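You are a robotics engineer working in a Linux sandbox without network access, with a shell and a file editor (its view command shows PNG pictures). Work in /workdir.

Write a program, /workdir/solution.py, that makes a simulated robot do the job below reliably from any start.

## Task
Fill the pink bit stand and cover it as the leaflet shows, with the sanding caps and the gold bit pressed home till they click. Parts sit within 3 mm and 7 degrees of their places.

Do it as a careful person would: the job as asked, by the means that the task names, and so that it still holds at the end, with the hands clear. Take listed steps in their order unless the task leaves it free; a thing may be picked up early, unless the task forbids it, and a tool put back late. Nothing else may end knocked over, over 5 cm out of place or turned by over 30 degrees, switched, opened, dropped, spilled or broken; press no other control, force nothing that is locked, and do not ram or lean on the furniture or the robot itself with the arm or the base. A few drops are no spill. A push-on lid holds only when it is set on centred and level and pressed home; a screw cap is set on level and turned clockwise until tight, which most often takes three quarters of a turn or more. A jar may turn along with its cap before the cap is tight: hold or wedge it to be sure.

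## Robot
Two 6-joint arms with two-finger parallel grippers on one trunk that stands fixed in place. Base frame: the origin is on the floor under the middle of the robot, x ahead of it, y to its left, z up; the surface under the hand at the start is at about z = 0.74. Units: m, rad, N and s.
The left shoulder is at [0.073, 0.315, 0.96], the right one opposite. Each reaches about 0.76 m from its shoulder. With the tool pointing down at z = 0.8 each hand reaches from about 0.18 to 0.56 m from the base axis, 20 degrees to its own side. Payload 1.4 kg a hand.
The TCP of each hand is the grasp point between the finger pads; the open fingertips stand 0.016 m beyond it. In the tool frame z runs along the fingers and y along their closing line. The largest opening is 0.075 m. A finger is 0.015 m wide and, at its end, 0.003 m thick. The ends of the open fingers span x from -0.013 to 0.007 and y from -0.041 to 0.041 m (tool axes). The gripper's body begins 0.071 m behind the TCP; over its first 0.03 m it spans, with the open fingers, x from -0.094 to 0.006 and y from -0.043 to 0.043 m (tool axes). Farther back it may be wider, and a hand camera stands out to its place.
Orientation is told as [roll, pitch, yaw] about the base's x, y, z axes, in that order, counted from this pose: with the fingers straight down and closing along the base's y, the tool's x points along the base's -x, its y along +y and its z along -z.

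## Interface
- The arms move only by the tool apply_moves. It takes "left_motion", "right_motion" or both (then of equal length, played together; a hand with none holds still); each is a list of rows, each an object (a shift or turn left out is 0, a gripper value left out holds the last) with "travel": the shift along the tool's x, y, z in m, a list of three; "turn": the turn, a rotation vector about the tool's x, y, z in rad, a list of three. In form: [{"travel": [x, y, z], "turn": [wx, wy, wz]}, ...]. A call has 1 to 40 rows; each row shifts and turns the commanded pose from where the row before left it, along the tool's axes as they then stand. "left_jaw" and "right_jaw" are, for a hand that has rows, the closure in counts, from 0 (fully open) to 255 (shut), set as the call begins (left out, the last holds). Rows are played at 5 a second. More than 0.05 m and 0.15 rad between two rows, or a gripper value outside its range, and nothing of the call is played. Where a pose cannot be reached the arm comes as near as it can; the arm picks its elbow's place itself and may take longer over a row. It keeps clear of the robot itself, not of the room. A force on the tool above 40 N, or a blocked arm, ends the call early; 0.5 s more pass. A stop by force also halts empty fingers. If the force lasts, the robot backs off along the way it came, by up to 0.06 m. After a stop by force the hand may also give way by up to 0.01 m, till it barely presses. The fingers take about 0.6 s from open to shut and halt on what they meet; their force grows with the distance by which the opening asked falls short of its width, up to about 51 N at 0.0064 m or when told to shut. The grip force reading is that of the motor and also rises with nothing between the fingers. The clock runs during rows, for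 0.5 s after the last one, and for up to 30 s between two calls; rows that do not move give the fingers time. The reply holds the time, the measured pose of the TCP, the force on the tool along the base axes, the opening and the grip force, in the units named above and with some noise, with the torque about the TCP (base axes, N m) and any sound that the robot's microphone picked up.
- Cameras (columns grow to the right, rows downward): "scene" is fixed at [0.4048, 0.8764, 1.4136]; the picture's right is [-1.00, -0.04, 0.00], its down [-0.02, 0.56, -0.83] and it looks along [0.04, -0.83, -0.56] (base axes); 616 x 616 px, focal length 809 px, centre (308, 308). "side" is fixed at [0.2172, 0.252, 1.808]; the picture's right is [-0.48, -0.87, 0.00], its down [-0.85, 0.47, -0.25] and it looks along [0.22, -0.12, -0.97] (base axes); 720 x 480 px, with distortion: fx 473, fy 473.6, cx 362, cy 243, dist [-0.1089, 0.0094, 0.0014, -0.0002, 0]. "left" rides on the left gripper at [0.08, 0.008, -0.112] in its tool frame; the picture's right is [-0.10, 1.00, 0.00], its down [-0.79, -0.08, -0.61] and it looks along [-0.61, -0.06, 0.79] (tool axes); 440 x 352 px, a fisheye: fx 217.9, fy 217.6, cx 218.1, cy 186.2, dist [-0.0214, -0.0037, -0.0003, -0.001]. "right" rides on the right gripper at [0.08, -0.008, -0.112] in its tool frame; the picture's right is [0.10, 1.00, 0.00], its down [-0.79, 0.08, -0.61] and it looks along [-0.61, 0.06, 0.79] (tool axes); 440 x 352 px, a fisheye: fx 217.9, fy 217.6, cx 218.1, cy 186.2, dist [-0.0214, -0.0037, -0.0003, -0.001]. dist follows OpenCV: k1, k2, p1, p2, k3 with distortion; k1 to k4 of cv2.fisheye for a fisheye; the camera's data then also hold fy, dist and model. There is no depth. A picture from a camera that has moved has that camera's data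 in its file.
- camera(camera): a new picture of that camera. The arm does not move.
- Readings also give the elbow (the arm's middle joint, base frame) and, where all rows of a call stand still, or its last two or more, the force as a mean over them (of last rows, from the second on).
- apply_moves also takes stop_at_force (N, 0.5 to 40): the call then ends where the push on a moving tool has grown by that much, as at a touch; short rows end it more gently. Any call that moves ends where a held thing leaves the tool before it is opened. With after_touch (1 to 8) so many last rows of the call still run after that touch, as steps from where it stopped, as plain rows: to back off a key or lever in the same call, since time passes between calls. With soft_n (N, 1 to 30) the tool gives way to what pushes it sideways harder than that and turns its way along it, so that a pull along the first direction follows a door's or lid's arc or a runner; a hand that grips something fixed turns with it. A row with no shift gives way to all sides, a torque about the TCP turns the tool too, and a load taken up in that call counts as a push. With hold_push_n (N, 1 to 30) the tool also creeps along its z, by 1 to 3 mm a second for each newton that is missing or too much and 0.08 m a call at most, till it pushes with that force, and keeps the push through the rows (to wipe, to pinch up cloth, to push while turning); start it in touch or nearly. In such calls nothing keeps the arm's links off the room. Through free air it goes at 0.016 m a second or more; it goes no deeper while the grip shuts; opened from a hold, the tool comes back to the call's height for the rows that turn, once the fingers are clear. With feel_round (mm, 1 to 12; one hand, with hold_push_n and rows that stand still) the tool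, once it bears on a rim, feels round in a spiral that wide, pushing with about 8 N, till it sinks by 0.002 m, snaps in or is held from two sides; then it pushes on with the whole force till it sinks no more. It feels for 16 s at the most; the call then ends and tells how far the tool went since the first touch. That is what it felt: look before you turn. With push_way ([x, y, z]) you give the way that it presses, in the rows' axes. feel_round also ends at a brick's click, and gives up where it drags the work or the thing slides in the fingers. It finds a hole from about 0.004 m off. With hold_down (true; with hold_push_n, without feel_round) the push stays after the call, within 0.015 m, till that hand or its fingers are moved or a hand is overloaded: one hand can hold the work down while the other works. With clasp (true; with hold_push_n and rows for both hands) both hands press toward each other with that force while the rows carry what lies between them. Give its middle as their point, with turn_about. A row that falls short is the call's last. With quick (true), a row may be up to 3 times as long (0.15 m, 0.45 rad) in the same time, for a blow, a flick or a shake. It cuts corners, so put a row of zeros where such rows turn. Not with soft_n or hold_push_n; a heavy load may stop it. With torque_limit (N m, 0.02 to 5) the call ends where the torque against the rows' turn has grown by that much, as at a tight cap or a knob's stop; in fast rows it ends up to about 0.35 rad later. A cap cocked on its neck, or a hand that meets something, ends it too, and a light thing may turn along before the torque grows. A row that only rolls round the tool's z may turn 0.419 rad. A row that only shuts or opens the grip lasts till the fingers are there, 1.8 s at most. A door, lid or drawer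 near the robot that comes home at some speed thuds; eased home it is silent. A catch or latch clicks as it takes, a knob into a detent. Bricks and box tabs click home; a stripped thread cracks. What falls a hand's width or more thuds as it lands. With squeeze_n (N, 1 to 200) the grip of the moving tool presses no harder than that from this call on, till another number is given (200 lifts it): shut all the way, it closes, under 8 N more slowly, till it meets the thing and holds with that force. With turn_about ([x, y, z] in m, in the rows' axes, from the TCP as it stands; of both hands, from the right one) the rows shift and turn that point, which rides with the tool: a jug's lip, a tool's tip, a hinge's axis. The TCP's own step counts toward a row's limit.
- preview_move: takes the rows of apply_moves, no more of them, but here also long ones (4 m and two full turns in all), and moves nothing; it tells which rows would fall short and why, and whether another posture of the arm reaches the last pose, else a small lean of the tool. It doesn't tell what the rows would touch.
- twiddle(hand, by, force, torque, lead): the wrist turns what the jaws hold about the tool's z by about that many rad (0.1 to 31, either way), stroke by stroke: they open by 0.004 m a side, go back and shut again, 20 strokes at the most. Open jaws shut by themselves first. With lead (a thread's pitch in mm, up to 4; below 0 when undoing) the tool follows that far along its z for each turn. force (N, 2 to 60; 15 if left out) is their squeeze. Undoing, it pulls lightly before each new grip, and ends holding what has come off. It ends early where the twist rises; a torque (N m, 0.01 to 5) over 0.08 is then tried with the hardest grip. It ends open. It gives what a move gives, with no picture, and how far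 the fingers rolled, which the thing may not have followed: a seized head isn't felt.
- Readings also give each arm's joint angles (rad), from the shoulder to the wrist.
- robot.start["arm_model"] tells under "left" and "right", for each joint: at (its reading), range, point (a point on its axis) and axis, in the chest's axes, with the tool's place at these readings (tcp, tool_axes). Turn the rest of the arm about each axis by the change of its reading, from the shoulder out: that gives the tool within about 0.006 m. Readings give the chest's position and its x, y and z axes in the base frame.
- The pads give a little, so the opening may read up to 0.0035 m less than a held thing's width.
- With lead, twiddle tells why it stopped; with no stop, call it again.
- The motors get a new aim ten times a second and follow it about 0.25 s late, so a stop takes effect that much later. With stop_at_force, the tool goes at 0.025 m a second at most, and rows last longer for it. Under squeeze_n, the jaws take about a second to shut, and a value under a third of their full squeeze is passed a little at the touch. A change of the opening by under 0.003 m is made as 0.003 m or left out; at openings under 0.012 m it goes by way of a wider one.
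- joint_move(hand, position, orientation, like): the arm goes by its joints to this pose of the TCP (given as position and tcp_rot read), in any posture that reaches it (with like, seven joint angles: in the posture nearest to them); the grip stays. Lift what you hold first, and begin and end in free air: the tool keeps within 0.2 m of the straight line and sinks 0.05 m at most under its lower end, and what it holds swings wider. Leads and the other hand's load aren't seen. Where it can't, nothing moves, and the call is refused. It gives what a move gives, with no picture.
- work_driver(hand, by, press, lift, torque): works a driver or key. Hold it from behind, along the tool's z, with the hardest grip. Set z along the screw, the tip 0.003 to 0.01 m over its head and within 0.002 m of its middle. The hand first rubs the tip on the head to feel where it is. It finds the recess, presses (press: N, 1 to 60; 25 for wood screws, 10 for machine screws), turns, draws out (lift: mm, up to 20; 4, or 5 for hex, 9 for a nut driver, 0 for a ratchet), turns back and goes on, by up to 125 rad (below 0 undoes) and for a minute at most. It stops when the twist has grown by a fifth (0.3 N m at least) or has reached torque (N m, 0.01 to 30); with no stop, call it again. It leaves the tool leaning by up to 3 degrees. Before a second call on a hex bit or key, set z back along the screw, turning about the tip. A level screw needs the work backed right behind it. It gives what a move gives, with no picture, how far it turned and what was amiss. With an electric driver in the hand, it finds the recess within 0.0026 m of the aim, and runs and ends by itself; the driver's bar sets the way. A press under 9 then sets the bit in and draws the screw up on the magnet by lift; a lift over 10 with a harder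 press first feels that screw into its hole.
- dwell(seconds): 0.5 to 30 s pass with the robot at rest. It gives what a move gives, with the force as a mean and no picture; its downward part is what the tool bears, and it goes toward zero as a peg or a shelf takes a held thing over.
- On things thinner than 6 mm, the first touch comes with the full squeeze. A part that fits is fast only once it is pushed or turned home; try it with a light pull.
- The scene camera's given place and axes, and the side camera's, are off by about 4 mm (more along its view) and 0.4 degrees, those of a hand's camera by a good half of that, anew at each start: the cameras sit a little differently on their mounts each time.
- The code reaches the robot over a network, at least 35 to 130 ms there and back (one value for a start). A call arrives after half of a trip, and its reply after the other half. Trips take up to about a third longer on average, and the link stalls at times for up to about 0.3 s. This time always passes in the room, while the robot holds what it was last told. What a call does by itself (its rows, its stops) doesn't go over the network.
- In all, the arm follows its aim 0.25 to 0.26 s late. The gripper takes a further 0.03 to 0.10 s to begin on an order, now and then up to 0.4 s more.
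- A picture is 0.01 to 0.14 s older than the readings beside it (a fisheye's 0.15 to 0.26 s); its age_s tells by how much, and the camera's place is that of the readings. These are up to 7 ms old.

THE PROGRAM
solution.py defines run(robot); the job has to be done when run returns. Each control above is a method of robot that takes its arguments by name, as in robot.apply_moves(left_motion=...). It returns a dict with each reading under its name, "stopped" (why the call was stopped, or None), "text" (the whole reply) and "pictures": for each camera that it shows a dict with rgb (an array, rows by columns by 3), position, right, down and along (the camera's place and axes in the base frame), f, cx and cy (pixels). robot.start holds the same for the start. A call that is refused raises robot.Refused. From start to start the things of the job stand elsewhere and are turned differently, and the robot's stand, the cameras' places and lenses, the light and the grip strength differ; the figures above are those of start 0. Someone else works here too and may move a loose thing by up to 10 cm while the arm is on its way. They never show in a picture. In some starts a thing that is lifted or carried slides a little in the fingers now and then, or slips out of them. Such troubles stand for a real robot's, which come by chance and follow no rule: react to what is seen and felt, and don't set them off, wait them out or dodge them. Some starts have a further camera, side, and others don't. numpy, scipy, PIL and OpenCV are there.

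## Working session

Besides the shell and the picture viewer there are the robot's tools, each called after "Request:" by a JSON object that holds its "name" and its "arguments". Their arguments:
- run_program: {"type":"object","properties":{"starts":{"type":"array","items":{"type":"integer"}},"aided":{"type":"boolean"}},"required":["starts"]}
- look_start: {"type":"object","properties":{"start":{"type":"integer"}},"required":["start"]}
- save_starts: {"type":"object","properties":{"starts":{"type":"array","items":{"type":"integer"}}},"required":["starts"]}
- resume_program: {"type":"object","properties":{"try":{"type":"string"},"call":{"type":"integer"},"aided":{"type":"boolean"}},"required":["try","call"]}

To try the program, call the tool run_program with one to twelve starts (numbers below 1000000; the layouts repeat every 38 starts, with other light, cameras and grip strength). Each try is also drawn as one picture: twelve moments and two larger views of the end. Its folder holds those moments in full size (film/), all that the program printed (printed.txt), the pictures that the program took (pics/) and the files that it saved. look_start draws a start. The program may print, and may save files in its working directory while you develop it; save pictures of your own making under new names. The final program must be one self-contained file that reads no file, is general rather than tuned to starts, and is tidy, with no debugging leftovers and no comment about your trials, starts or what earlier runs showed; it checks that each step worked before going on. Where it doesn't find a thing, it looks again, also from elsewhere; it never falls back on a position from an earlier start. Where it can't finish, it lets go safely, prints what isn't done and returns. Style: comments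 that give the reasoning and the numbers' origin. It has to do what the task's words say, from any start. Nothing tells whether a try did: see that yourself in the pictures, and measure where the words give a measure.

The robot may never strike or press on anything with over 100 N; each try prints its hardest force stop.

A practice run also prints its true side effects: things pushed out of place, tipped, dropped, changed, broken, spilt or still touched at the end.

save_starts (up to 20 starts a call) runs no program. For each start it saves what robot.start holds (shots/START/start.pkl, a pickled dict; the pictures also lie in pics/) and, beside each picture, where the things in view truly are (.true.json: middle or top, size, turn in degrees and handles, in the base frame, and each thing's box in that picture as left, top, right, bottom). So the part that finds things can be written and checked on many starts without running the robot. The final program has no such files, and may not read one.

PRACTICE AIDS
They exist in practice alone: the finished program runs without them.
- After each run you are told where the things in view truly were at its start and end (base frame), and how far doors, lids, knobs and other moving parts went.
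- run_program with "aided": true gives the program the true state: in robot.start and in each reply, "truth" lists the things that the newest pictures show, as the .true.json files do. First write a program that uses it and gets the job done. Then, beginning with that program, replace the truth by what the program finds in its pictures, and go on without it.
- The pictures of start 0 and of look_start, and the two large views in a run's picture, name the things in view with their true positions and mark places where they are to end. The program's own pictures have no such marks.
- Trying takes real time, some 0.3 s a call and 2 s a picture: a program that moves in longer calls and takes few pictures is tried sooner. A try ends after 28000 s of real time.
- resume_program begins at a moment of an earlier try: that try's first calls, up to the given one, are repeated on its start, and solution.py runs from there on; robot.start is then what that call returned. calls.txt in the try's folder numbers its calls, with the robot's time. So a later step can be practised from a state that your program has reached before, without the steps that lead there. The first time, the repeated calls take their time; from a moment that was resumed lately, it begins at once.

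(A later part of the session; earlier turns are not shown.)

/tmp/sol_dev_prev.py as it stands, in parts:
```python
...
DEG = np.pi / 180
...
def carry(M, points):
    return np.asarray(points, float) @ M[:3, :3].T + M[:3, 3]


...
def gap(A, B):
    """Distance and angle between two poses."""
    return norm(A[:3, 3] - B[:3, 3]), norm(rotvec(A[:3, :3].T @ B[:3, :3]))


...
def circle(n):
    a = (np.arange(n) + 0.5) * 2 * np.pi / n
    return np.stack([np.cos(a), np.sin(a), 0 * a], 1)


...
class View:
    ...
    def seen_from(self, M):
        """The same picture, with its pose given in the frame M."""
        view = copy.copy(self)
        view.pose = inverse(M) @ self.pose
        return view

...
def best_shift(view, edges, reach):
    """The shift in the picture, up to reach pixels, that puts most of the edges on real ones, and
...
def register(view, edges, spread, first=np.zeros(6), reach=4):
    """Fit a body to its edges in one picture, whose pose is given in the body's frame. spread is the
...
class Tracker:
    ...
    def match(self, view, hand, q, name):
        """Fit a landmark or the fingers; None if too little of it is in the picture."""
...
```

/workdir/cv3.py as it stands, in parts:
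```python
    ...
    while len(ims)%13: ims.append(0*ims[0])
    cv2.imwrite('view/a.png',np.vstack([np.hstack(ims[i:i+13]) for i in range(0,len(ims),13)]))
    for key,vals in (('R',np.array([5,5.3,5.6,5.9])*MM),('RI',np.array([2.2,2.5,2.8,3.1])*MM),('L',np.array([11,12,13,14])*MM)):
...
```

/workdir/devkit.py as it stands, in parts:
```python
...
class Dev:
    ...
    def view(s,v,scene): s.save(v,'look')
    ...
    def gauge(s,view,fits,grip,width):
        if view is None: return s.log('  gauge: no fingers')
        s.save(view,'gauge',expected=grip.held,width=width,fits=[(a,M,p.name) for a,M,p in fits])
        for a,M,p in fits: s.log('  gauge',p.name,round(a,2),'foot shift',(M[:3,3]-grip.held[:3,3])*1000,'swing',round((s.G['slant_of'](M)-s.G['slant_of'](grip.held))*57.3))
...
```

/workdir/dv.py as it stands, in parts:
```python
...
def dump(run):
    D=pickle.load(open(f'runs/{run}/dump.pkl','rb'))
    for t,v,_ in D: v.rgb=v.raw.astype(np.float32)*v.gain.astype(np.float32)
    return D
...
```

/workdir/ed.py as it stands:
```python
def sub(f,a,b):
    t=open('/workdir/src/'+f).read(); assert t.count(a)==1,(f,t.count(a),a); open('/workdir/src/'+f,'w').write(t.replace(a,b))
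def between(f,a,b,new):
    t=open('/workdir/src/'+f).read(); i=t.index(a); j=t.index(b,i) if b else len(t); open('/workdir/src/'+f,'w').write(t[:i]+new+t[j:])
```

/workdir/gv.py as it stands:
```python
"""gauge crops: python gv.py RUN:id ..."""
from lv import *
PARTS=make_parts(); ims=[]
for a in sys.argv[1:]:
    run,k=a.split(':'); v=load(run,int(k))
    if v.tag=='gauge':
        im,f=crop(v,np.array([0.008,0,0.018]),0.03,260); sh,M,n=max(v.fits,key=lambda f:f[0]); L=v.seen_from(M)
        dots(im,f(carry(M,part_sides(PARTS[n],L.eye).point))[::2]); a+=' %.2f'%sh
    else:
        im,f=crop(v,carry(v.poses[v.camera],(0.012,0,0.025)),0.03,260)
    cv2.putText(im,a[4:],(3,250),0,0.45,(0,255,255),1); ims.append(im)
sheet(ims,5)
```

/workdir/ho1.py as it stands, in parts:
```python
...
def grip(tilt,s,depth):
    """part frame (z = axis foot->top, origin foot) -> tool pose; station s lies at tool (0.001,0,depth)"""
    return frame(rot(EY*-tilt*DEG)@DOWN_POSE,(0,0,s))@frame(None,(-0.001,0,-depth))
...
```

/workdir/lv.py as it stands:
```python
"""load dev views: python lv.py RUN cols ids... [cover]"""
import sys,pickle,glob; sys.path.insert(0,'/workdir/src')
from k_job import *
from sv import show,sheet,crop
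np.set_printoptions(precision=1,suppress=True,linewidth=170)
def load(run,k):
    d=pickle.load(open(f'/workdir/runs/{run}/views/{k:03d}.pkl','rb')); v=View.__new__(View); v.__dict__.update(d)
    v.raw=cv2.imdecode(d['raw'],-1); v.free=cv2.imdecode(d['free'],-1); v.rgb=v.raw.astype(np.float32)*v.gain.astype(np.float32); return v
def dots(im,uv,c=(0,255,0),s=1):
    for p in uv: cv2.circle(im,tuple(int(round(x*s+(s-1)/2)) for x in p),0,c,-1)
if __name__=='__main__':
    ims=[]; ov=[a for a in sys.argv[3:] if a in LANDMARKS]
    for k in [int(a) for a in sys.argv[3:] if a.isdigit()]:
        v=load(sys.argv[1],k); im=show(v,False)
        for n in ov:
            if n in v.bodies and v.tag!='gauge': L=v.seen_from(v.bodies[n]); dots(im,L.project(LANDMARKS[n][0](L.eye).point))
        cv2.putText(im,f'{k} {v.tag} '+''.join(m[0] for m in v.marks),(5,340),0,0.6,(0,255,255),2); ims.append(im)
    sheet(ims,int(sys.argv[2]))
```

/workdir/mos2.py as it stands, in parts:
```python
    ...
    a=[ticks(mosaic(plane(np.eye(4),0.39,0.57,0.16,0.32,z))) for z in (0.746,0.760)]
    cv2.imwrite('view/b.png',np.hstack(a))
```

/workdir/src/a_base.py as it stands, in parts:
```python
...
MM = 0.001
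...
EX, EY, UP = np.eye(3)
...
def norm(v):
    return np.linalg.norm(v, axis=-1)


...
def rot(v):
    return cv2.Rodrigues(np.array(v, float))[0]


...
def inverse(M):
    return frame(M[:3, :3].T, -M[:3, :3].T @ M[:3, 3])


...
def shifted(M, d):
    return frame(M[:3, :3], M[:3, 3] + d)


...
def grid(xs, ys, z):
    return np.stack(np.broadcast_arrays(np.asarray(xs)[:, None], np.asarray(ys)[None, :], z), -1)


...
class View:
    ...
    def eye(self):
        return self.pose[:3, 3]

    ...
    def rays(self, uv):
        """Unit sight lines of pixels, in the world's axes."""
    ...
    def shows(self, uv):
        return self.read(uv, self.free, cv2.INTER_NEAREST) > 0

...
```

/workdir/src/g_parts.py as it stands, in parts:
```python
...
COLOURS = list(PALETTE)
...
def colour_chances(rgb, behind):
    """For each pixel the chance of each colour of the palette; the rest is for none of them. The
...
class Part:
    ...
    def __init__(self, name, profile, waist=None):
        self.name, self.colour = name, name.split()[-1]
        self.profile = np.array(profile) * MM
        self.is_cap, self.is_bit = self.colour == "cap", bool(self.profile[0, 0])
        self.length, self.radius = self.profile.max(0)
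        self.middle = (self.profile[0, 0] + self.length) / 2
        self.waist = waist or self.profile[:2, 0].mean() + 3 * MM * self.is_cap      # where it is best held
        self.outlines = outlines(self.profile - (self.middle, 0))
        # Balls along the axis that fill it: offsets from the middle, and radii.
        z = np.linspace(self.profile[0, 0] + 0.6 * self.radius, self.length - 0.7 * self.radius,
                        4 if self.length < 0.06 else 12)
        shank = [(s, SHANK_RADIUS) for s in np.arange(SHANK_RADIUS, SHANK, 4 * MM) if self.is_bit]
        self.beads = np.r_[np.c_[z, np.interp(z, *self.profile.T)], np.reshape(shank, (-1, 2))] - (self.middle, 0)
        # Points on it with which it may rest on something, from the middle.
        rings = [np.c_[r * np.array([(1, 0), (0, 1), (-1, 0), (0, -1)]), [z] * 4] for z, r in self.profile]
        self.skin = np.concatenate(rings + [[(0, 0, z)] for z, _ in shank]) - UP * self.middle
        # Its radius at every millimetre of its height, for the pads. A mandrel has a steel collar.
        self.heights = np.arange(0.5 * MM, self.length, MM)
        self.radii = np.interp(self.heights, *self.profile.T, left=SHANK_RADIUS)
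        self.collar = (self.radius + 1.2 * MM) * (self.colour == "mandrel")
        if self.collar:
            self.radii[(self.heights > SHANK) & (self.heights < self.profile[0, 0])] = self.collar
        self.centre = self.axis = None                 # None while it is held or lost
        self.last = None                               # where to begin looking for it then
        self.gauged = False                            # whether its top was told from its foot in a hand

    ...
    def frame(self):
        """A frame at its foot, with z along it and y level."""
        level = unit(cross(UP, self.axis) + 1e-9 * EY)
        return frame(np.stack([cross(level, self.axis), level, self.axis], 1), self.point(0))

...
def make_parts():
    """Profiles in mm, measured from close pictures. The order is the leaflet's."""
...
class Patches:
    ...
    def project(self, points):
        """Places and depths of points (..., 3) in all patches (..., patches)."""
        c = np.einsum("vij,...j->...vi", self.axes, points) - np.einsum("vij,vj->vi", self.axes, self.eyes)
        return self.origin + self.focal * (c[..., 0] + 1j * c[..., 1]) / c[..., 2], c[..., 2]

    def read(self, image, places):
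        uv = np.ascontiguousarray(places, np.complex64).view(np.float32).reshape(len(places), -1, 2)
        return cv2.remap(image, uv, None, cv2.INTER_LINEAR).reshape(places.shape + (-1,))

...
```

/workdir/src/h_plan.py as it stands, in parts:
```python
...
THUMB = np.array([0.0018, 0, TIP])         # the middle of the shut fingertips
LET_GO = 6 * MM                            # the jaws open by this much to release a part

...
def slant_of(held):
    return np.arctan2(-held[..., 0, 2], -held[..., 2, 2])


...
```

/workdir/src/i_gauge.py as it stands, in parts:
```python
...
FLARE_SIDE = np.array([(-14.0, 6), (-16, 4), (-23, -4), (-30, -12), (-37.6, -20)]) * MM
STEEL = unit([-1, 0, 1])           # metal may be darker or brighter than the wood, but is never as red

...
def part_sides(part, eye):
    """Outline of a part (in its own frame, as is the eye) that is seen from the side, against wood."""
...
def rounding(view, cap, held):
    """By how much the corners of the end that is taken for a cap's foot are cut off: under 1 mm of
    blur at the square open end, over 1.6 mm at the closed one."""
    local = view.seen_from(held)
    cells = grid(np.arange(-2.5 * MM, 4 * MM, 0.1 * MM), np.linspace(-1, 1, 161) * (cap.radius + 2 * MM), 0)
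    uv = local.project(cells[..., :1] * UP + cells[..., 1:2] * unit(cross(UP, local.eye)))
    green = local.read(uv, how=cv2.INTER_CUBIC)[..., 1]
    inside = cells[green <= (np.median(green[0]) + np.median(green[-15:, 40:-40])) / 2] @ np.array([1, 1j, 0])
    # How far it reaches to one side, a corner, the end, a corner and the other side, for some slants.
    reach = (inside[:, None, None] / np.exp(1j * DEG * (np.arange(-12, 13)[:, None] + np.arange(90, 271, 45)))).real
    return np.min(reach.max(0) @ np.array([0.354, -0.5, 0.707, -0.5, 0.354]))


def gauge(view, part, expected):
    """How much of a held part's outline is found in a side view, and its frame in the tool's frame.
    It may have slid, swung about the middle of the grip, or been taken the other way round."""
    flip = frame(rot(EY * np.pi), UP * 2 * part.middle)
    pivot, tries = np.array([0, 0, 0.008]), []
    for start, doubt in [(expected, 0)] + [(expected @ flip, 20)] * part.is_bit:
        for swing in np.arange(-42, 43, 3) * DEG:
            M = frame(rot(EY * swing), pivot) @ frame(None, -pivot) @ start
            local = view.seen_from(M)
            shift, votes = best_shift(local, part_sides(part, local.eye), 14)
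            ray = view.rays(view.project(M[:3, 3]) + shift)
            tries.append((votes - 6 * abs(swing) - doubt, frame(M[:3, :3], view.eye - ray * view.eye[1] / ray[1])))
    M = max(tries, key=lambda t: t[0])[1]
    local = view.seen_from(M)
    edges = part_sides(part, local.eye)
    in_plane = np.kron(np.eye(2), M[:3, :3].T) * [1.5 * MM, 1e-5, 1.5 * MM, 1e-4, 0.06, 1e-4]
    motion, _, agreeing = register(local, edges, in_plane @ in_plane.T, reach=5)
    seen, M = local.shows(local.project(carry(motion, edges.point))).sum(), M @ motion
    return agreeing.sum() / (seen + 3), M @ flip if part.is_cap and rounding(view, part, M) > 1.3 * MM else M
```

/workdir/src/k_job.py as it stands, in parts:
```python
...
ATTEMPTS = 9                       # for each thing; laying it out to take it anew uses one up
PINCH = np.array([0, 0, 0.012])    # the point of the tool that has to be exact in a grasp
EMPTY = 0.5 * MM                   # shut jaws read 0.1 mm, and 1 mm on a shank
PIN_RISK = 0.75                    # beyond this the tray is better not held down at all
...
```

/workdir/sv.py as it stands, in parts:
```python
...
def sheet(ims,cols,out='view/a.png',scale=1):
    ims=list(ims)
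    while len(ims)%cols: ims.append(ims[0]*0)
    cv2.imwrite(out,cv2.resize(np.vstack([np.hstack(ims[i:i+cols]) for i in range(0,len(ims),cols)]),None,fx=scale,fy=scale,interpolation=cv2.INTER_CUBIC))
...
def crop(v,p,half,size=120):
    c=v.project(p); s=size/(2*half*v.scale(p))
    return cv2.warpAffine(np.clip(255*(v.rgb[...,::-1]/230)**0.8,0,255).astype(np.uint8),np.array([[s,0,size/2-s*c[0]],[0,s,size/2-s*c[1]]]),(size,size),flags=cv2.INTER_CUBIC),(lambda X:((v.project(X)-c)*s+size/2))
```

```bash
cd /workdir; python - <<'E'
from lv import *
ims=[]
for run,k in [('045_start23',84),('045_start23',85),('045_start18',42),('045_start18',43),('045_start19',84),('045_start19',85)]:
    v=load(run,k); im,f=crop(v,carry(v.poses[v.camera],(0,0,0.02)),0.06,300); cv2.putText(im,run[4:]+' %d op %.1f'%(k,v.openings[v.camera]*1000),(3,290),0,0.45,(0,255,255),1); ims.append(im)
sheet(ims,4); import shutil; shutil.copy('view/a.png','view/b.png')
E
sed -n 296,306p runs/045_start23/calls.txt; python gv.py 045_start25:214 045_start25:228 045_start25:262 045_start25:182 045_start25:201;  grep -h "how the" -B7 runs/045_start18/log.txt runs/045_start12/log.txt | cut -c1-120
```

```text
296 585.2 s apply_moves
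297 589.4 s apply_moves
298 589.5 s camera
299 590.7 s apply_moves
300 591.5 s apply_moves
301 592.8 s apply_moves
302 594.2 s apply_moves
303 595.9 s apply_moves
304 598.1 s apply_moves
305 599.5 s apply_moves
306 601.9 s apply_moves
width 9.0 planned 9.6
  [v164 gauge l  call 737]
  gauge small cap 0.32 foot shift [ -3.9  -0.  -11.3] swing -139
  [v165 gauge l  call 741]
  gauge small cap 0.42 foot shift [-2.1  0.   9.6] swing 8
  [v166 gauge l  call 745]
  gauge small cap 0.31 foot shift [ -2.9   0.  -11.6] swing -145
!!!!! SETBACK how the small cap is held is not to be seen
--
width 1.1 planned 9.6
  [v614 gauge r  call 1796]
  gauge small cap 0.04 foot shift [ 0.3 -0.  -6.1] swing 36
  [v615 gauge r  call 1800]
  gauge small cap 0.0 foot shift [-0.2  0.  -6.7] swing 36
  [v616 gauge r  call 1804]
  gauge small cap 0.33 foot shift [-0.5 -0.  -7.2] swing -175
!!!!! SETBACK how the small cap is held is not to be seen
```

View /workdir/view/b.png

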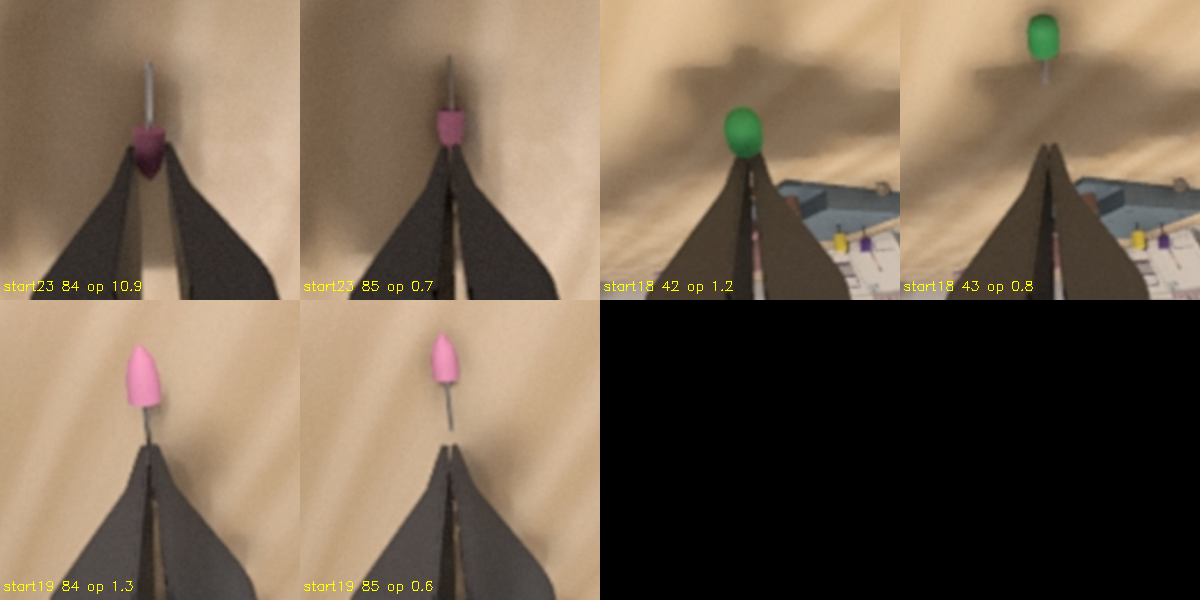

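View /workdir/view/a.png

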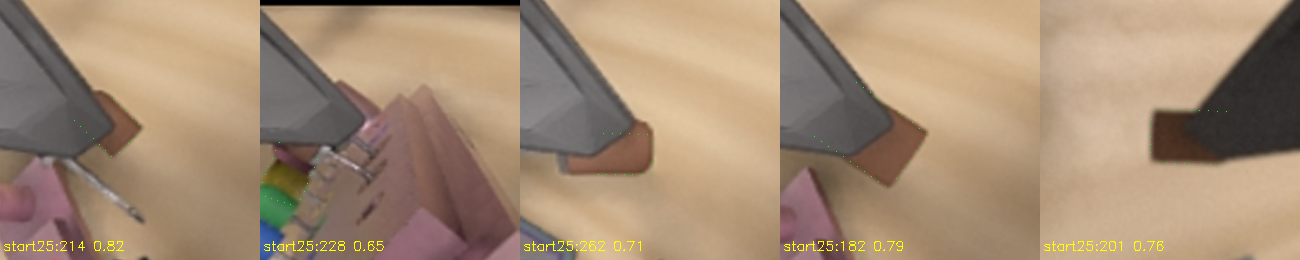

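```bash
cd /workdir; python gv.py 045_start18:164 045_start18:165 045_start18:166 $(grep -B1 "  gauge" runs/044_start14/log.txt | grep -B1 "gauge .* 0\.[345]" | grep -o "v[0-9]* gauge" | tr -dc '0-9\n' | head -12 | sed 's/^/044_start14:/'); cat lv.py | head -30; grep -n "def best_shift" -A32 src/c_marks.py
```

```text
"""load dev views: python lv.py RUN cols ids... [cover]"""
import sys,pickle,glob; sys.path.insert(0,'/workdir/src')
from k_job import *
from sv import show,sheet,crop
np.set_printoptions(precision=1,suppress=True,linewidth=170)
def load(run,k):
    d=pickle.load(open(f'/workdir/runs/{run}/views/{k:03d}.pkl','rb')); v=View.__new__(View); v.__dict__.update(d)
    v.raw=cv2.imdecode(d['raw'],-1); v.free=cv2.imdecode(d['free'],-1); v.rgb=v.raw.astype(np.float32)*v.gain.astype(np.float32); return v
def dots(im,uv,c=(0,255,0),s=1):
    for p in uv: cv2.circle(im,tuple(int(round(x*s+(s-1)/2)) for x in p),0,c,-1)
if __name__=='__main__':
    ims=[]; ov=[a for a in sys.argv[3:] if a in LANDMARKS]
    for k in [int(a) for a in sys.argv[3:] if a.isdigit()]:
        v=load(sys.argv[1],k); im=show(v,False)
        for n in ov:
            if n in v.bodies and v.tag!='gauge': L=v.seen_from(v.bodies[n]); dots(im,L.project(LANDMARKS[n][0](L.eye).point))
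        cv2.putText(im,f'{k} {v.tag} '+''.join(m[0] for m in v.marks),(5,340),0,0.6,(0,255,255),2); ims.append(im)
    sheet(ims,int(sys.argv[2]))
191:def best_shift(view, edges, reach):
192-    """The shift in the picture, up to reach pixels, that puts most of the edges on real ones, and
193-    its votes."""
194-    if "slopes" not in view.shared:
195-        soft = cv2.GaussianBlur(view.rgb, (0, 0), 1.3)
196-        view.shared["slopes"] = np.concatenate([cv2.Sobel(soft, -1, 1, 0), cv2.Sobel(soft, -1, 0, 1)], 2) / 8
197-    pad = 2 * reach
198-    slopes = cv2.copyMakeBorder(view.shared["slopes"] * view.free[..., None], *[pad] * 4, cv2.BORDER_CONSTANT)
199-    uv, normal = edges.in_picture(view)
200-    weight = -(normal[:, :, None] * edges.weight[:, None, :]).reshape(-1, 6).astype(np.float32)
201-    votes = np.zeros((pad + 1, pad + 1), np.float32)
202-    for (u, v), w in zip(np.round(uv).astype(int) + reach, weight):
203-        patch = slopes[max(v, 0):v + pad + 1, max(u, 0):u + pad + 1]
204-        if patch.shape[:2] == votes.shape:
205-            votes += np.clip(patch @ w, -2, 4)
206-    return np.array(np.unravel_index(votes.argmax(), votes.shape)[::-1]) - reach, votes.max()
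207-
208-
209-def register(view, edges, spread, first=np.zeros(6), reach=4):
210-    """Fit a body to its edges in one picture, whose pose is given in the body's frame. spread is the
211-    covariance of the body's six small motions, first a guess of them. Returns the motion, its new
212-    covariance and for each edge point how well it agrees, from 0 to 1."""
213-    # More unknowns take up what points have in common: blur and shadows move a whole edge by some
214-    # 0.5 px, and the errors of model and lens move the whole picture by some 0.15 px.
215-    groups = edges.group.max() + 1
216-    prior = np.diag(1 / np.array([1] * 6 + [0.15] * 2 + [0.5] * groups) ** 2)
217-    prior[:6, :6] = np.linalg.inv(spread)
218-    x = np.r_[first, np.zeros(2 + groups)]
219-    for width in (reach, max(reach / 2, 2.5), 2.5):
220-        ok, uv, normal, trust = find_edges(view.seen_from(nudge(x[:6])), edges, width)
221-        points, member = edges.point[ok], np.eye(groups)[edges.group[ok]]
222-        for tolerance in np.geomspace(width / 2, max(width / 6, 0.8), 3):
223-            local = view.seen_from(nudge(x[:6]))
```

View /workdir/view/a.png

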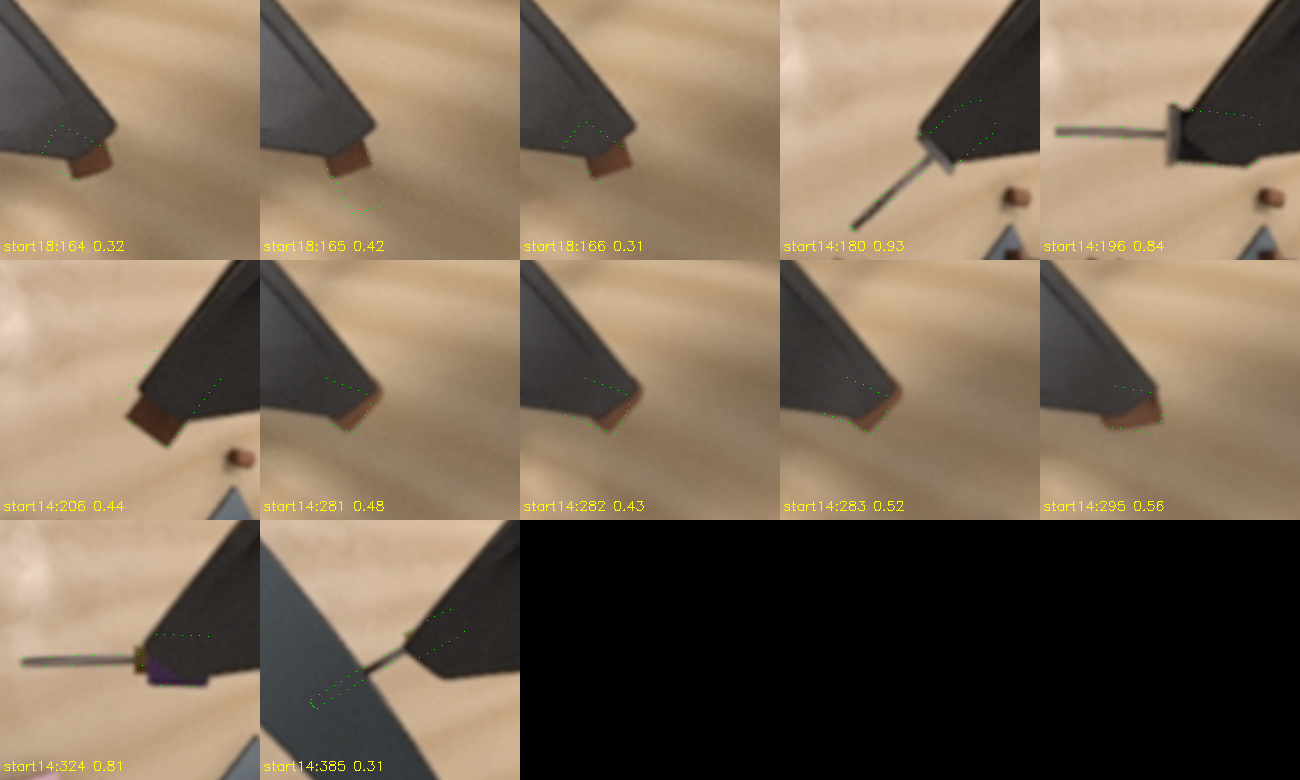

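```bash
cd /workdir; cat > t_g2.py <<'E'
"""re-run gauge on saved views: t_g2.py [filter]"""
from lv import *
import re,time
PARTS=make_parts()
def cases(flt=''):
    out=[]
    for d in sorted(glob.glob('runs/04[4-9]_start*')+glob.glob('runs/05*_start*')):
        L=open(d+'/log.txt').read().splitlines(); name=None
        for i,l in enumerate(L):
            m=re.match(r'take (.*) (left|right) risk',l)
            if m: name=m.group(1)
            m=re.match(r'\s*\[v(\d+) gauge',l)
            if m and flt in name: out.append((d[5:],int(m.group(1)),name))
    return out
def one(c):
    run,k,name=c; v=load(run,k); v.shared={}
    old=[f for f in v.fits if f[2]==name]
    if not old: return None
    sh,M=gauge(v,PARTS[name],v.expected)
    return run,k,name,old[0][0],sh,old[0][1],M,v.expected
if __name__=='__main__':
    from multiprocessing import Pool
    cs=cases(sys.argv[1] if len(sys.argv)>1 else ''); t=time.time()
    R=[r for r in Pool(2).map(one,cs) if r]; pickle.dump(R,open('/tmp/g2.pkl','wb'))
    print(len(R),'views',round(time.time()-t),'s')
    for run,k,name,a,b,Mo,M,E in R:
        d,ang=gap(Mo,M)
        if d>0.001 or ang>0.1 or b<0.62: print(f'{run}:{k}',name,f'{a:.2f}->{b:.2f}','moved',round(d*1000,1),round(ang/DEG),'shift',(M[:3,3]-E[:3,3])*1000,'swing',round((slant_of(M)-slant_of(E))/DEG))
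E
cat > gv2.py <<'E'
"""gauge crops with the present code: python gv2.py RUN:id ..."""
from t_g2 import *
names={(r,k):n for r,k,n in cases()}; ims=[]
for a in sys.argv[1:]:
    run,k=a.split(':'); v=load(run,int(k)); v.shared={}; p=PARTS[names[run,int(k)]]
    sh,M=gauge(v,p,v.expected)
    im,f=crop(v,np.array([0.006,0,0.018]),0.02,325); L=v.seen_from(M)
    for q in f(carry(M,part_sides(p,L.eye).point)): cv2.circle(im,tuple(int(round(x)) for x in q),1,(0,255,0),-1)
    cv2.putText(im,a[4:]+' %.2f'%sh,(3,315),0,0.45,(0,255,255),1); ims.append(im)
sheet(ims,4)
E
OMP_NUM_THREADS=1 python t_g2.py cap
```

```text
91 views 3 s
044_start14:206 medium cap 0.40->0.40 moved 0.0 0 shift [2.5 0.  2.2] swing 19
044_start14:207 medium cap 0.29->0.29 moved 0.0 0 shift [ -4.7  -0.  -14.7] swing -156
044_start14:281 small cap 0.48->0.48 moved 0.0 0 shift [ 0.3  0.  -0.1] swing 6
044_start14:282 small cap 0.43->0.43 moved 0.0 0 shift [ 0.3  0.  -0.1] swing 7
044_start14:283 small cap 0.52->0.52 moved 0.0 0 shift [-0.1  0.  -0. ] swing 3
044_start14:295 small cap 0.56->0.56 moved 0.0 0 shift [ 4.5 -0.   1.5] swing 44
044_start2:171 small cap 0.36->0.36 moved 0.0 0 shift [ -4.7   0.  -12. ] swing -146
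044_start2:172 small cap 0.28->0.28 moved 0.0 0 shift [ -4.8   0.  -11. ] swing -144
044_start2:173 small cap 0.30->0.30 moved 0.0 0 shift [ -5.3   0.  -10.5] swing -138
044_start2:180 large cap 0.27->0.27 moved 0.0 0 shift [ 1.8 -0.  -1.4] swing 20
044_start2:213 medium cap 0.60->0.60 moved 0.0 0 shift [-16.5   0.   -9.4] swing -180
045_start12:614 small cap 0.04->0.04 moved 0.0 0 shift [ 0.3 -0.  -6.1] swing 36
045_start12:615 small cap 0.00->0.00 moved 0.0 0 shift [-0.2  0.  -6.7] swing 36
045_start12:616 small cap 0.33->0.33 moved 0.0 0 shift [-0.5 -0.  -7.2] swing -175
045_start18:164 small cap 0.32->0.32 moved 0.0 0 shift [ -3.9  -0.  -11.3] swing -139
045_start18:165 small cap 0.42->0.42 moved 0.0 0 shift [-2.1  0.   9.6] swing 8
045_start18:166 small cap 0.31->0.31 moved 0.0 0 shift [ -2.9   0.  -11.6] swing -145
045_start25:154 small cap 0.55->0.55 moved 0.0 0 shift [-12.1   0.    4.3] swing -11
045_start25:168 small cap 0.52->0.52 moved 0.0 0 shift [-12.5  -0.    0.1] swing -15
```

```bash
cd /workdir; cat > /tmp/e2.py <<'E'
from ed import *
between('i_gauge.py','def gauge(view, part, expected):',None,'''def swung(held, swing):
    """A part's frame after it has swung about the middle of the grip."""
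    return frame(rot(EY * swing), PAD_MIDDLE) @ frame(None, -PAD_MIDDLE) @ held


def seek_bit(view, bit, expected):
    """Where a held bit has most of its edges on real ones. It may have been taken the other way round."""
    tries = []
    for start, doubt in ((expected, 0), (expected @ bit.flip, 20)):
        for swing in SWINGS:
            M = swung(start, swing)
            local = view.seen_from(M)
            shift, votes = best_shift(local, part_sides(bit, local.eye), 14)
            ray = view.rays(view.project(M[:3, 3]) + shift)
            tries.append((votes - 6 * abs(swing) - doubt, frame(M[:3, :3], view.eye - ray * view.eye[1] / ray[1])))
    return max(tries, key=lambda t: t[0])[1]


def seek_cap(view, cap, expected):
    """Only some millimetres of a cap's edges stand out of the fingers, so it is sought by its area: it
    has to cover what is of its colour and nothing else. Of like places the nearest counts."""
    steps = np.arange(-75, 76) * 0.4 * MM
    cells = grid(steps, 0, steps).reshape(len(steps), -1, 3) + PINCH
    uv = view.project(cells)
    own = colour_chances(view.read(uv), dict(tray=1, stand=1, wall=0))[..., COLOURS.index("cap")]
    evidence, shifts, tries = np.float32((2 * own - 0.8) * view.shows(uv)), (cells - PINCH)[55:-55, 55:-55], []
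    for swing in SWINGS:
        x, _, z = np.moveaxis(carry(inverse(swung(expected, swing)), cells[20:-20, 20:-20]), -1, 0)
        inside = np.float32(np.abs(x) < np.interp(z, *cap.profile.T, left=0, right=0))
        votes = cv2.matchTemplate(evidence, inside, cv2.TM_CCORR) - (norm(shifts) / (2 * MM)) ** 2 - 20 * swing ** 2
        tries.append((votes.max(), shifted(swung(expected, swing), shifts.reshape(-1, 3)[votes.argmax()])))
    return max(tries, key=lambda t: t[0])[1]


def gauge(view, part, expected):
    """How much of a held part's outline is found in a side view, and its frame in the tool's frame."""
    M = (seek_cap if part.is_cap else seek_bit)(view, part, expected)
    local = view.seen_from(M)
    edges = part_sides(part, local.eye)
    in_plane = np.kron(np.eye(2), M[:3, :3].T) * [1.5 * MM, 1e-5, 1.5 * MM, 1e-4, 0.06, 1e-4]
    motion, _, agreeing = register(local, edges, in_plane @ in_plane.T, reach=5)
    seen, M = local.shows(local.project(carry(motion, edges.point))).sum(), M @ motion
    return agreeing.sum() / (seen + 3), M @ part.flip if part.is_cap and rounding(view, part, M) > 1.3 * MM else M
''')
sub('i_gauge.py','''STEEL = unit''','''PAD_MIDDLE, SWINGS = np.array([0, 0, 0.008]), np.arange(-48, 49, 3) * DEG      # how a held part may swing
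STEEL = unit''')
sub('g_parts.py','''        self.outlines = outlines''','''        self.flip = frame(rot(EY * np.pi), UP * 2 * self.middle)                     # the head end for end
        self.outlines = outlines''')
sub('k_job.py','''PINCH = np.array([0, 0, 0.012])    # the point of the tool that has to be exact in a grasp
''','')
sub('h_plan.py','''LET_GO = 6''','''PINCH = np.array([0, 0, 0.012])            # the point of the tool that has to be exact in a grasp
LET_GO = 6''')
E
python /tmp/e2.py; grep -n "def grid" -A4 src/a_base.py;  OMP_NUM_THREADS=1 python t_g2.py cap
```

```text
118:def grid(xs, ys, z):
119-    return np.stack(np.broadcast_arrays(np.asarray(xs)[:, None], np.asarray(ys)[None, :], z), -1)
120-
121-
122-class Box:multiprocessing.pool.RemoteTraceback: 
"""
Traceback (most recent call last):
  File "/workdir/t_g2.py", line 19, in one
    sh,M=gauge(v,PARTS[name],v.expected)
         ~~~~~^^^^^^^^^^^^^^^^^^^^^^^^^^
  File "/workdir/src/i_gauge.py", line 128, in gauge
    M = (seek_cap if part.is_cap else seek_bit)(view, part, expected)
  File "/workdir/src/i_gauge.py", line 114, in seek_cap
    cells = grid(steps, 0, steps).reshape(len(steps), -1, 3) + PINCH
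            ~~~~^^^^^^^^^^^^^^^^^
  File "/workdir/src/a_base.py", line 119, in grid
    return np.stack(np.broadcast_arrays(np.asarray(xs)[:, None], np.asarray(ys)[None, :], z), -1)
                                                                 ~~~~~~~~~~~~~~^^^^^^^^^
IndexError: too many indices for array: array is 0-dimensional, but 1 were indexed
"""

The above exception was the direct cause of the following exception:

Traceback (most recent call last):
  File "/workdir/t_g2.py", line 24, in <module>
    R=[r for r in Pool(2).map(one,cs) if r]; pickle.dump(R,open('/tmp/g2.pkl','wb'))
                  ~~~~~~~~~~~^^^^^^^^
IndexError: too many indices for array: array is 0-dimensional, but 1 were indexed
```

```bash
cd /workdir; python - <<'E'
from ed import *
sub('i_gauge.py','cells = grid(steps, 0, steps).reshape(len(steps), -1, 3) + PINCH','cells = grid(steps, steps, 0)[..., [0, 2, 1]] + PINCH')
E
OMP_NUM_THREADS=1 python t_g2.py cap; python gv2.py 044_start14:{206,207,281,295} 044_start2:{171,172,180,213} 045_start18:{164,165} 045_start25:{154,168}
```

```text
91 views 2 s
044_start14:206 medium cap 0.40->0.85 moved 1.3 21 shift [1.3 0.  1.7] swing -1
044_start14:207 medium cap 0.29->0.85 moved 17.5 157 shift [1.4 0.  1.7] swing 1
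044_start14:213 medium cap 0.81->0.84 moved 0.5 7 shift [-1.6  0.  -0. ] swing 1
044_start14:275 small cap 0.65->0.67 moved 0.6 14 shift [-2.2  0.  -0.7] swing 0
044_start14:281 small cap 0.48->0.72 moved 1.2 22 shift [-0.8  0.   0.2] swing -16
044_start14:282 small cap 0.43->0.72 moved 0.9 19 shift [-0.6  0.   0.2] swing -13
044_start14:283 small cap 0.52->0.67 moved 0.7 15 shift [-0.9  0.   0. ] swing -12
044_start14:295 small cap 0.56->0.65 moved 4.9 65 shift [-0.3 -0.   0.8] swing -21
044_start17:167 small cap 0.69->0.78 moved 0.8 13 shift [ 0.5 -0.   1.9] swing 0
044_start2:171 small cap 0.36->0.75 moved 12.8 144 shift [-0.5  0.   0.1] swing -2
044_start2:172 small cap 0.28->0.80 moved 12.7 144 shift [-0.2  0.   0.8] swing 0
044_start2:173 small cap 0.30->0.80 moved 12.7 141 shift [-0.1  0.   1.1] swing 3
044_start2:180 large cap 0.27->0.68 moved 2.3 20 shift [-0.4  0.  -0.7] swing 0
045_start12:614 small cap 0.04->0.00 moved 16.9 144 shift [-14.5   0.  -14.3] swing -180
045_start12:615 small cap 0.00->0.00 moved 16.2 156 shift [-15.4   0.  -12.4] swing -168
045_start12:616 small cap 0.33->0.00 moved 15.8 1 shift [-15.    0.  -13.5] swing -174
045_start18:164 small cap 0.32->0.77 moved 12.4 136 shift [-0.8  0.   0.7] swing -3
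045_start18:165 small cap 0.42->0.77 moved 9.3 9 shift [-0.8  0.   0.4] swing -1
045_start18:166 small cap 0.31->0.77 moved 12.3 145 shift [-0.7  0.   0.5] swing 0
045_start22:146 small cap 0.81->0.76 moved 0.2 6 shift [-0.3  0.   0.6] swing -3
045_start22:159 medium cap 0.72->0.81 moved 0.5 7 shift [-0.3  0.   0.8] swing 0
045_start23:153 small cap 0.87->0.83 moved 0.5 10 shift [-0.4 -0.   1.8] swing 0
045_start25:154 small cap 0.55->0.78 moved 22.7 169 shift [ -0.6   0.  -15.2] swing 180
045_start25:168 small cap 0.52->0.79 moved 16.9 156 shift [ -4.    0.  -14.5] swing -171
045_start25:228 small cap 0.65->0.06 moved 37.7 93 shift [18.1  0.   5.4] swing 47
045_start25:262 small cap 0.71->0.71 moved 14.7 179 shift [-10.3   0.   -5.9] swing -152
045_start6:210 medium cap 0.80->0.83 moved 0.5 7 shift [-0.9 -0.   2.4] swing -1
```

View /workdir/view/a.png

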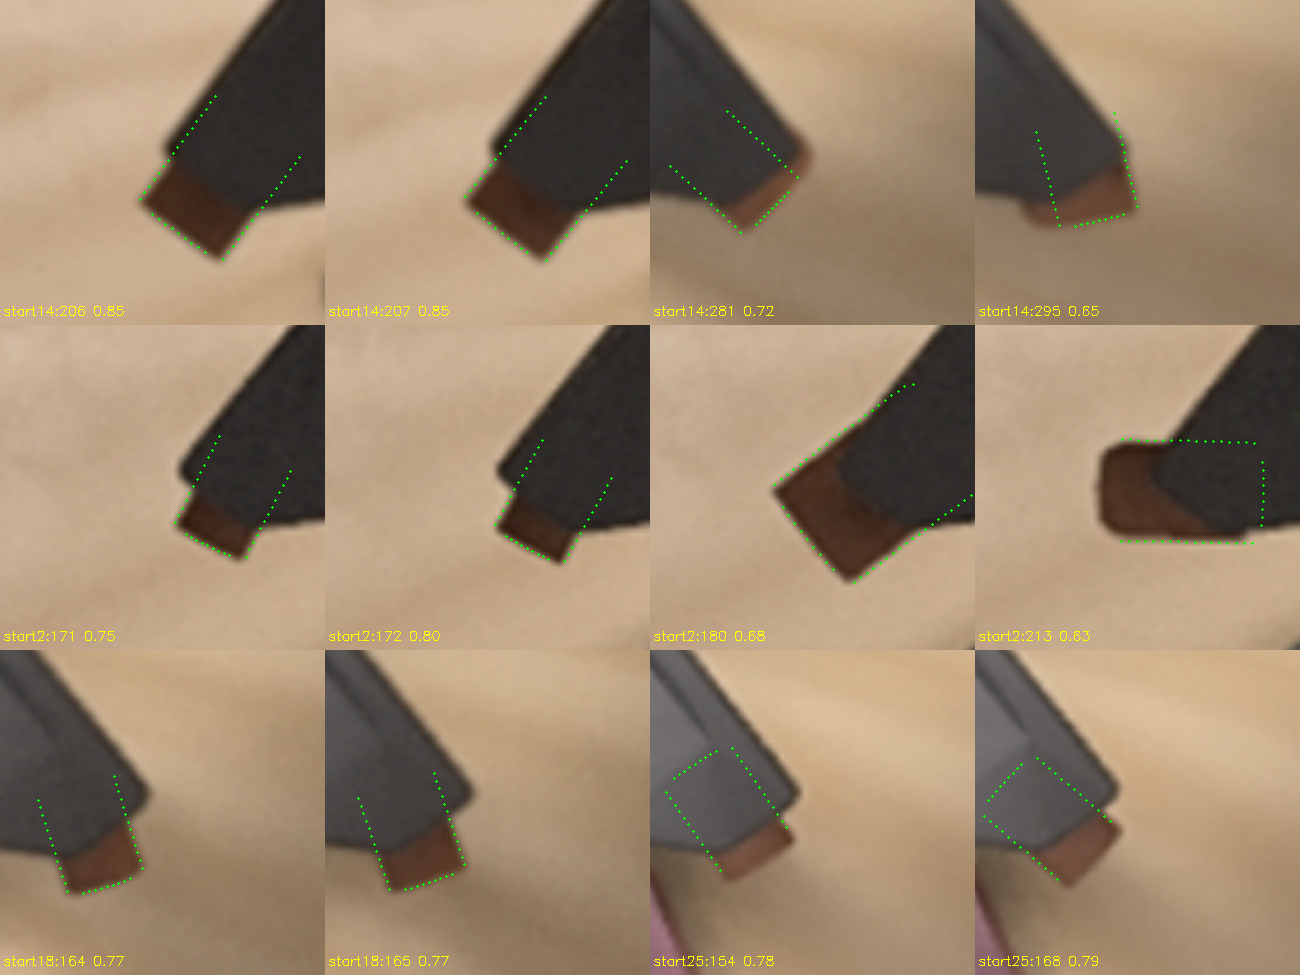

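```bash
cd /workdir; python - <<'E'
from ed import *
sub('i_gauge.py','''    for swing in SWINGS:
        x, _, z''','''    for swing in np.arange(-96, 97, 4) * DEG:
        x, _, z''')
sub('i_gauge.py','- 20 * swing ** 2','- 14 * abs(swing)')
sub('i_gauge.py','for swing in SWINGS:','for swing in np.arange(-42, 43, 3) * DEG:')
sub('i_gauge.py','''PAD_MIDDLE, SWINGS = np.array([0, 0, 0.008]), np.arange(-48, 49, 3) * DEG      # how a held part may swing
''','''PAD_MIDDLE = np.array([0, 0, 0.008])
''')
sub('i_gauge.py','''    inside = cells[green <= (np.median(green[0]) + np.median(green[-15:, 40:-40])) / 2] @ np.array([1, 1j, 0])
''','''    inside = (green <= (np.median(green[0]) + np.median(green[33:48, 50:-50])) / 2) & local.shows(uv)
    inside = np.r_[cells[inside] @ np.array([1, 1j, 0]), 4 * MM]
''')
sub('i_gauge.py','''    return agreeing.sum() / (seen + 3), M @ part.flip if part.is_cap and rounding(view, part, M) > 1.3 * MM else M
''','''    ROUND.append(rounding(view, part, M) if part.is_cap else 0)
    return agreeing.sum() / (seen + 3), M @ part.flip if part.is_cap and rounding(view, part, M) > 1.3 * MM else M
ROUND=[]
''')
E
OMP_NUM_THREADS=1 python t_g2.py cap; python - <<'E'
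from t_g2 import *
import i_gauge
out=[]
for c in cases('cap'):
    r=one(c)
    if r and r[4]>0.5: out.append((round(i_gauge.ROUND[-1]*1000,2),c[0][4:],c[1],c[2][0],round((r[6][2,3])*1000)))
out.sort(); print([o[0] for o in out]); print(out[-10:])
E
```

```text
91 views 3 s
044_start14:206 medium cap 0.40->0.88 moved 1.3 21 shift [1.3 0.  1.7] swing -1
044_start14:207 medium cap 0.29->0.85 moved 17.5 157 shift [1.4 0.  1.7] swing 1
044_start14:213 medium cap 0.81->0.84 moved 0.5 7 shift [-1.5  0.  -0. ] swing 1
044_start14:275 small cap 0.65->0.67 moved 0.6 14 shift [-2.2  0.  -0.7] swing 0
044_start14:281 small cap 0.48->0.74 moved 1.1 21 shift [-0.8  0.   0.2] swing -15
044_start14:282 small cap 0.43->0.72 moved 0.9 19 shift [-0.6  0.   0.2] swing -13
044_start14:283 small cap 0.52->0.67 moved 0.7 15 shift [-0.9  0.   0. ] swing -12
044_start14:295 small cap 0.56->0.65 moved 4.8 64 shift [-0.2 -0.   0.9] swing -20
044_start17:167 small cap 0.69->0.78 moved 0.8 13 shift [ 0.5 -0.   1.9] swing 0
044_start17:212 medium cap 0.67->0.81 moved 1.1 5 shift [-14.9   0.  -10.9] swing -184
044_start2:171 small cap 0.36->0.79 moved 12.9 146 shift [-0.4  0.   0.1] swing 0
044_start2:172 small cap 0.28->0.80 moved 12.7 144 shift [-0.2  0.   0.8] swing 0
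044_start2:173 small cap 0.30->0.80 moved 12.6 138 shift [-0.2  0.   1. ] swing 0
044_start2:180 large cap 0.27->0.68 moved 2.3 20 shift [-0.4  0.  -0.7] swing 0
045_start12:614 small cap 0.04->0.00 moved 3.1 36 shift [-2.8  0.  -5.6] swing 0
045_start12:615 small cap 0.00->0.00 moved 3.1 36 shift [-3.2  0.  -6. ] swing 0
045_start12:616 small cap 0.33->0.00 moved 2.8 175 shift [-2.8  0.  -5.6] swing 0
045_start18:164 small cap 0.32->0.77 moved 12.3 136 shift [-0.8  0.   0.6] swing -3
045_start18:165 small cap 0.42->0.81 moved 9.3 8 shift [-0.7  0.   0.4] swing 1
045_start18:166 small cap 0.31->0.77 moved 12.3 145 shift [-0.7  0.   0.5] swing 0
045_start22:146 small cap 0.81->0.85 moved 0.4 9 shift [-0.2  0.   0.6] swing 0
045_start22:159 medium cap 0.72->0.81 moved 0.5 7 shift [-0.3  0.   0.8] swing 0
045_start23:153 small cap 0.87->0.83 moved 0.5 10 shift [-0.4 -0.   1.8] swing 0
045_start25:154 small cap 0.55->0.78 moved 11.7 11 shift [-1.5  0.  -0.7] swing 0
045_start25:168 small cap 0.52->0.79 moved 11.2 24 shift [-1.3  0.  -0.1] swing 9
045_start25:228 small cap 0.65->0.22 moved 40.0 103 shift [20.8  0.   4.5] swing 57
045_start25:262 small cap 0.71->0.71 moved 14.7 179 shift [-10.3   0.   -5.9] swing -152
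045_start6:210 medium cap 0.80->0.83 moved 0.5 8 shift [-0.9 -0.   2.4] swing 0
[np.float64(0.22), np.float64(0.33), np.float64(0.33), np.float64(0.33), np.float64(0.34), np.float64(0.35), np.float64(0.36), np.float64(0.36), np.float64(0.36), np.float64(0.37), np.float64(0.38), np.float64(0.39), np.float64(0.4), np.float64(0.41), np.float64(0.43), np.float64(0.43), np.float64(0.43), np.float64(0.44), np.float64(0.44), np.float64(0.44), np.float64(0.45), np.float64(0.45), np.float64(0.46), np.float64(0.46), np.float64(0.47), np.float64(0.48), np.float64(0.49), np.float64(0.5), np.float64(0.5), np.float64(0.5), np.float64(0.51), np.float64(0.52), np.float64(0.52), np.float64(0.53), np.float64(0.53), np.float64(0.53), np.float64(0.53), np.float64(0.54), np.float64(0.54), np.float64(0.54), np.float64(0.56), np.float64(0.56), np.float64(0.56), np.float64(0.56), np.float64(0.56), np.float64(0.57), np.float64(0.58), np.float64(0.58), np.float64(0.58), np.float64(0.58), np.float64(0.59), np.float64(0.59), np.float64(0.6), np.float64(0.61), np.float64(0.61), np.float64(0.62), np.float64(0.62), np.float64(0.63), np.float64(0.63), np.float64(0.64), np.float64(0.65), np.float64(0.65), np.float64(0.66), np.float64(0.67), np.float64(0.68), np.float64(0.68), np.float64(0.68), np.float64(0.68), np.float64(0.68), np.float64(0.68), np.float64(0.69), np.float64(0.7), np.float64(0.72), np.float64(0.72), np.float64(0.77), np.float64(0.8), np.float64(0.82), np.float64(0.94), np.float64(1.05), np.float64(1.06), np.float64(1.16), np.float64(1.33), np.float64(1.58), np.float64(1.66), np.float64(1.67), np.float64(1.69), np.float64(1.87)]
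[(np.float64(0.94), 'start17', 174, 'l', 25), (np.float64(1.05), 'start25', 154, 's', 19), (np.float64(1.06), 'start25', 168, 's', 20), (np.float64(1.16), 'start25', 182, 'l', 23), (np.float64(1.33), 'start25', 262, 's', 14), (np.float64(1.58), 'start5', 182, 'l', 6), (np.float64(1.66), 'start2', 213, 'm', 10), (np.float64(1.67), 'start35', 292, 'l', 7), (np.float64(1.69), 'start3', 609, 's', 13), (np.float64(1.87), 'start17', 212, 'm', 9)]
```

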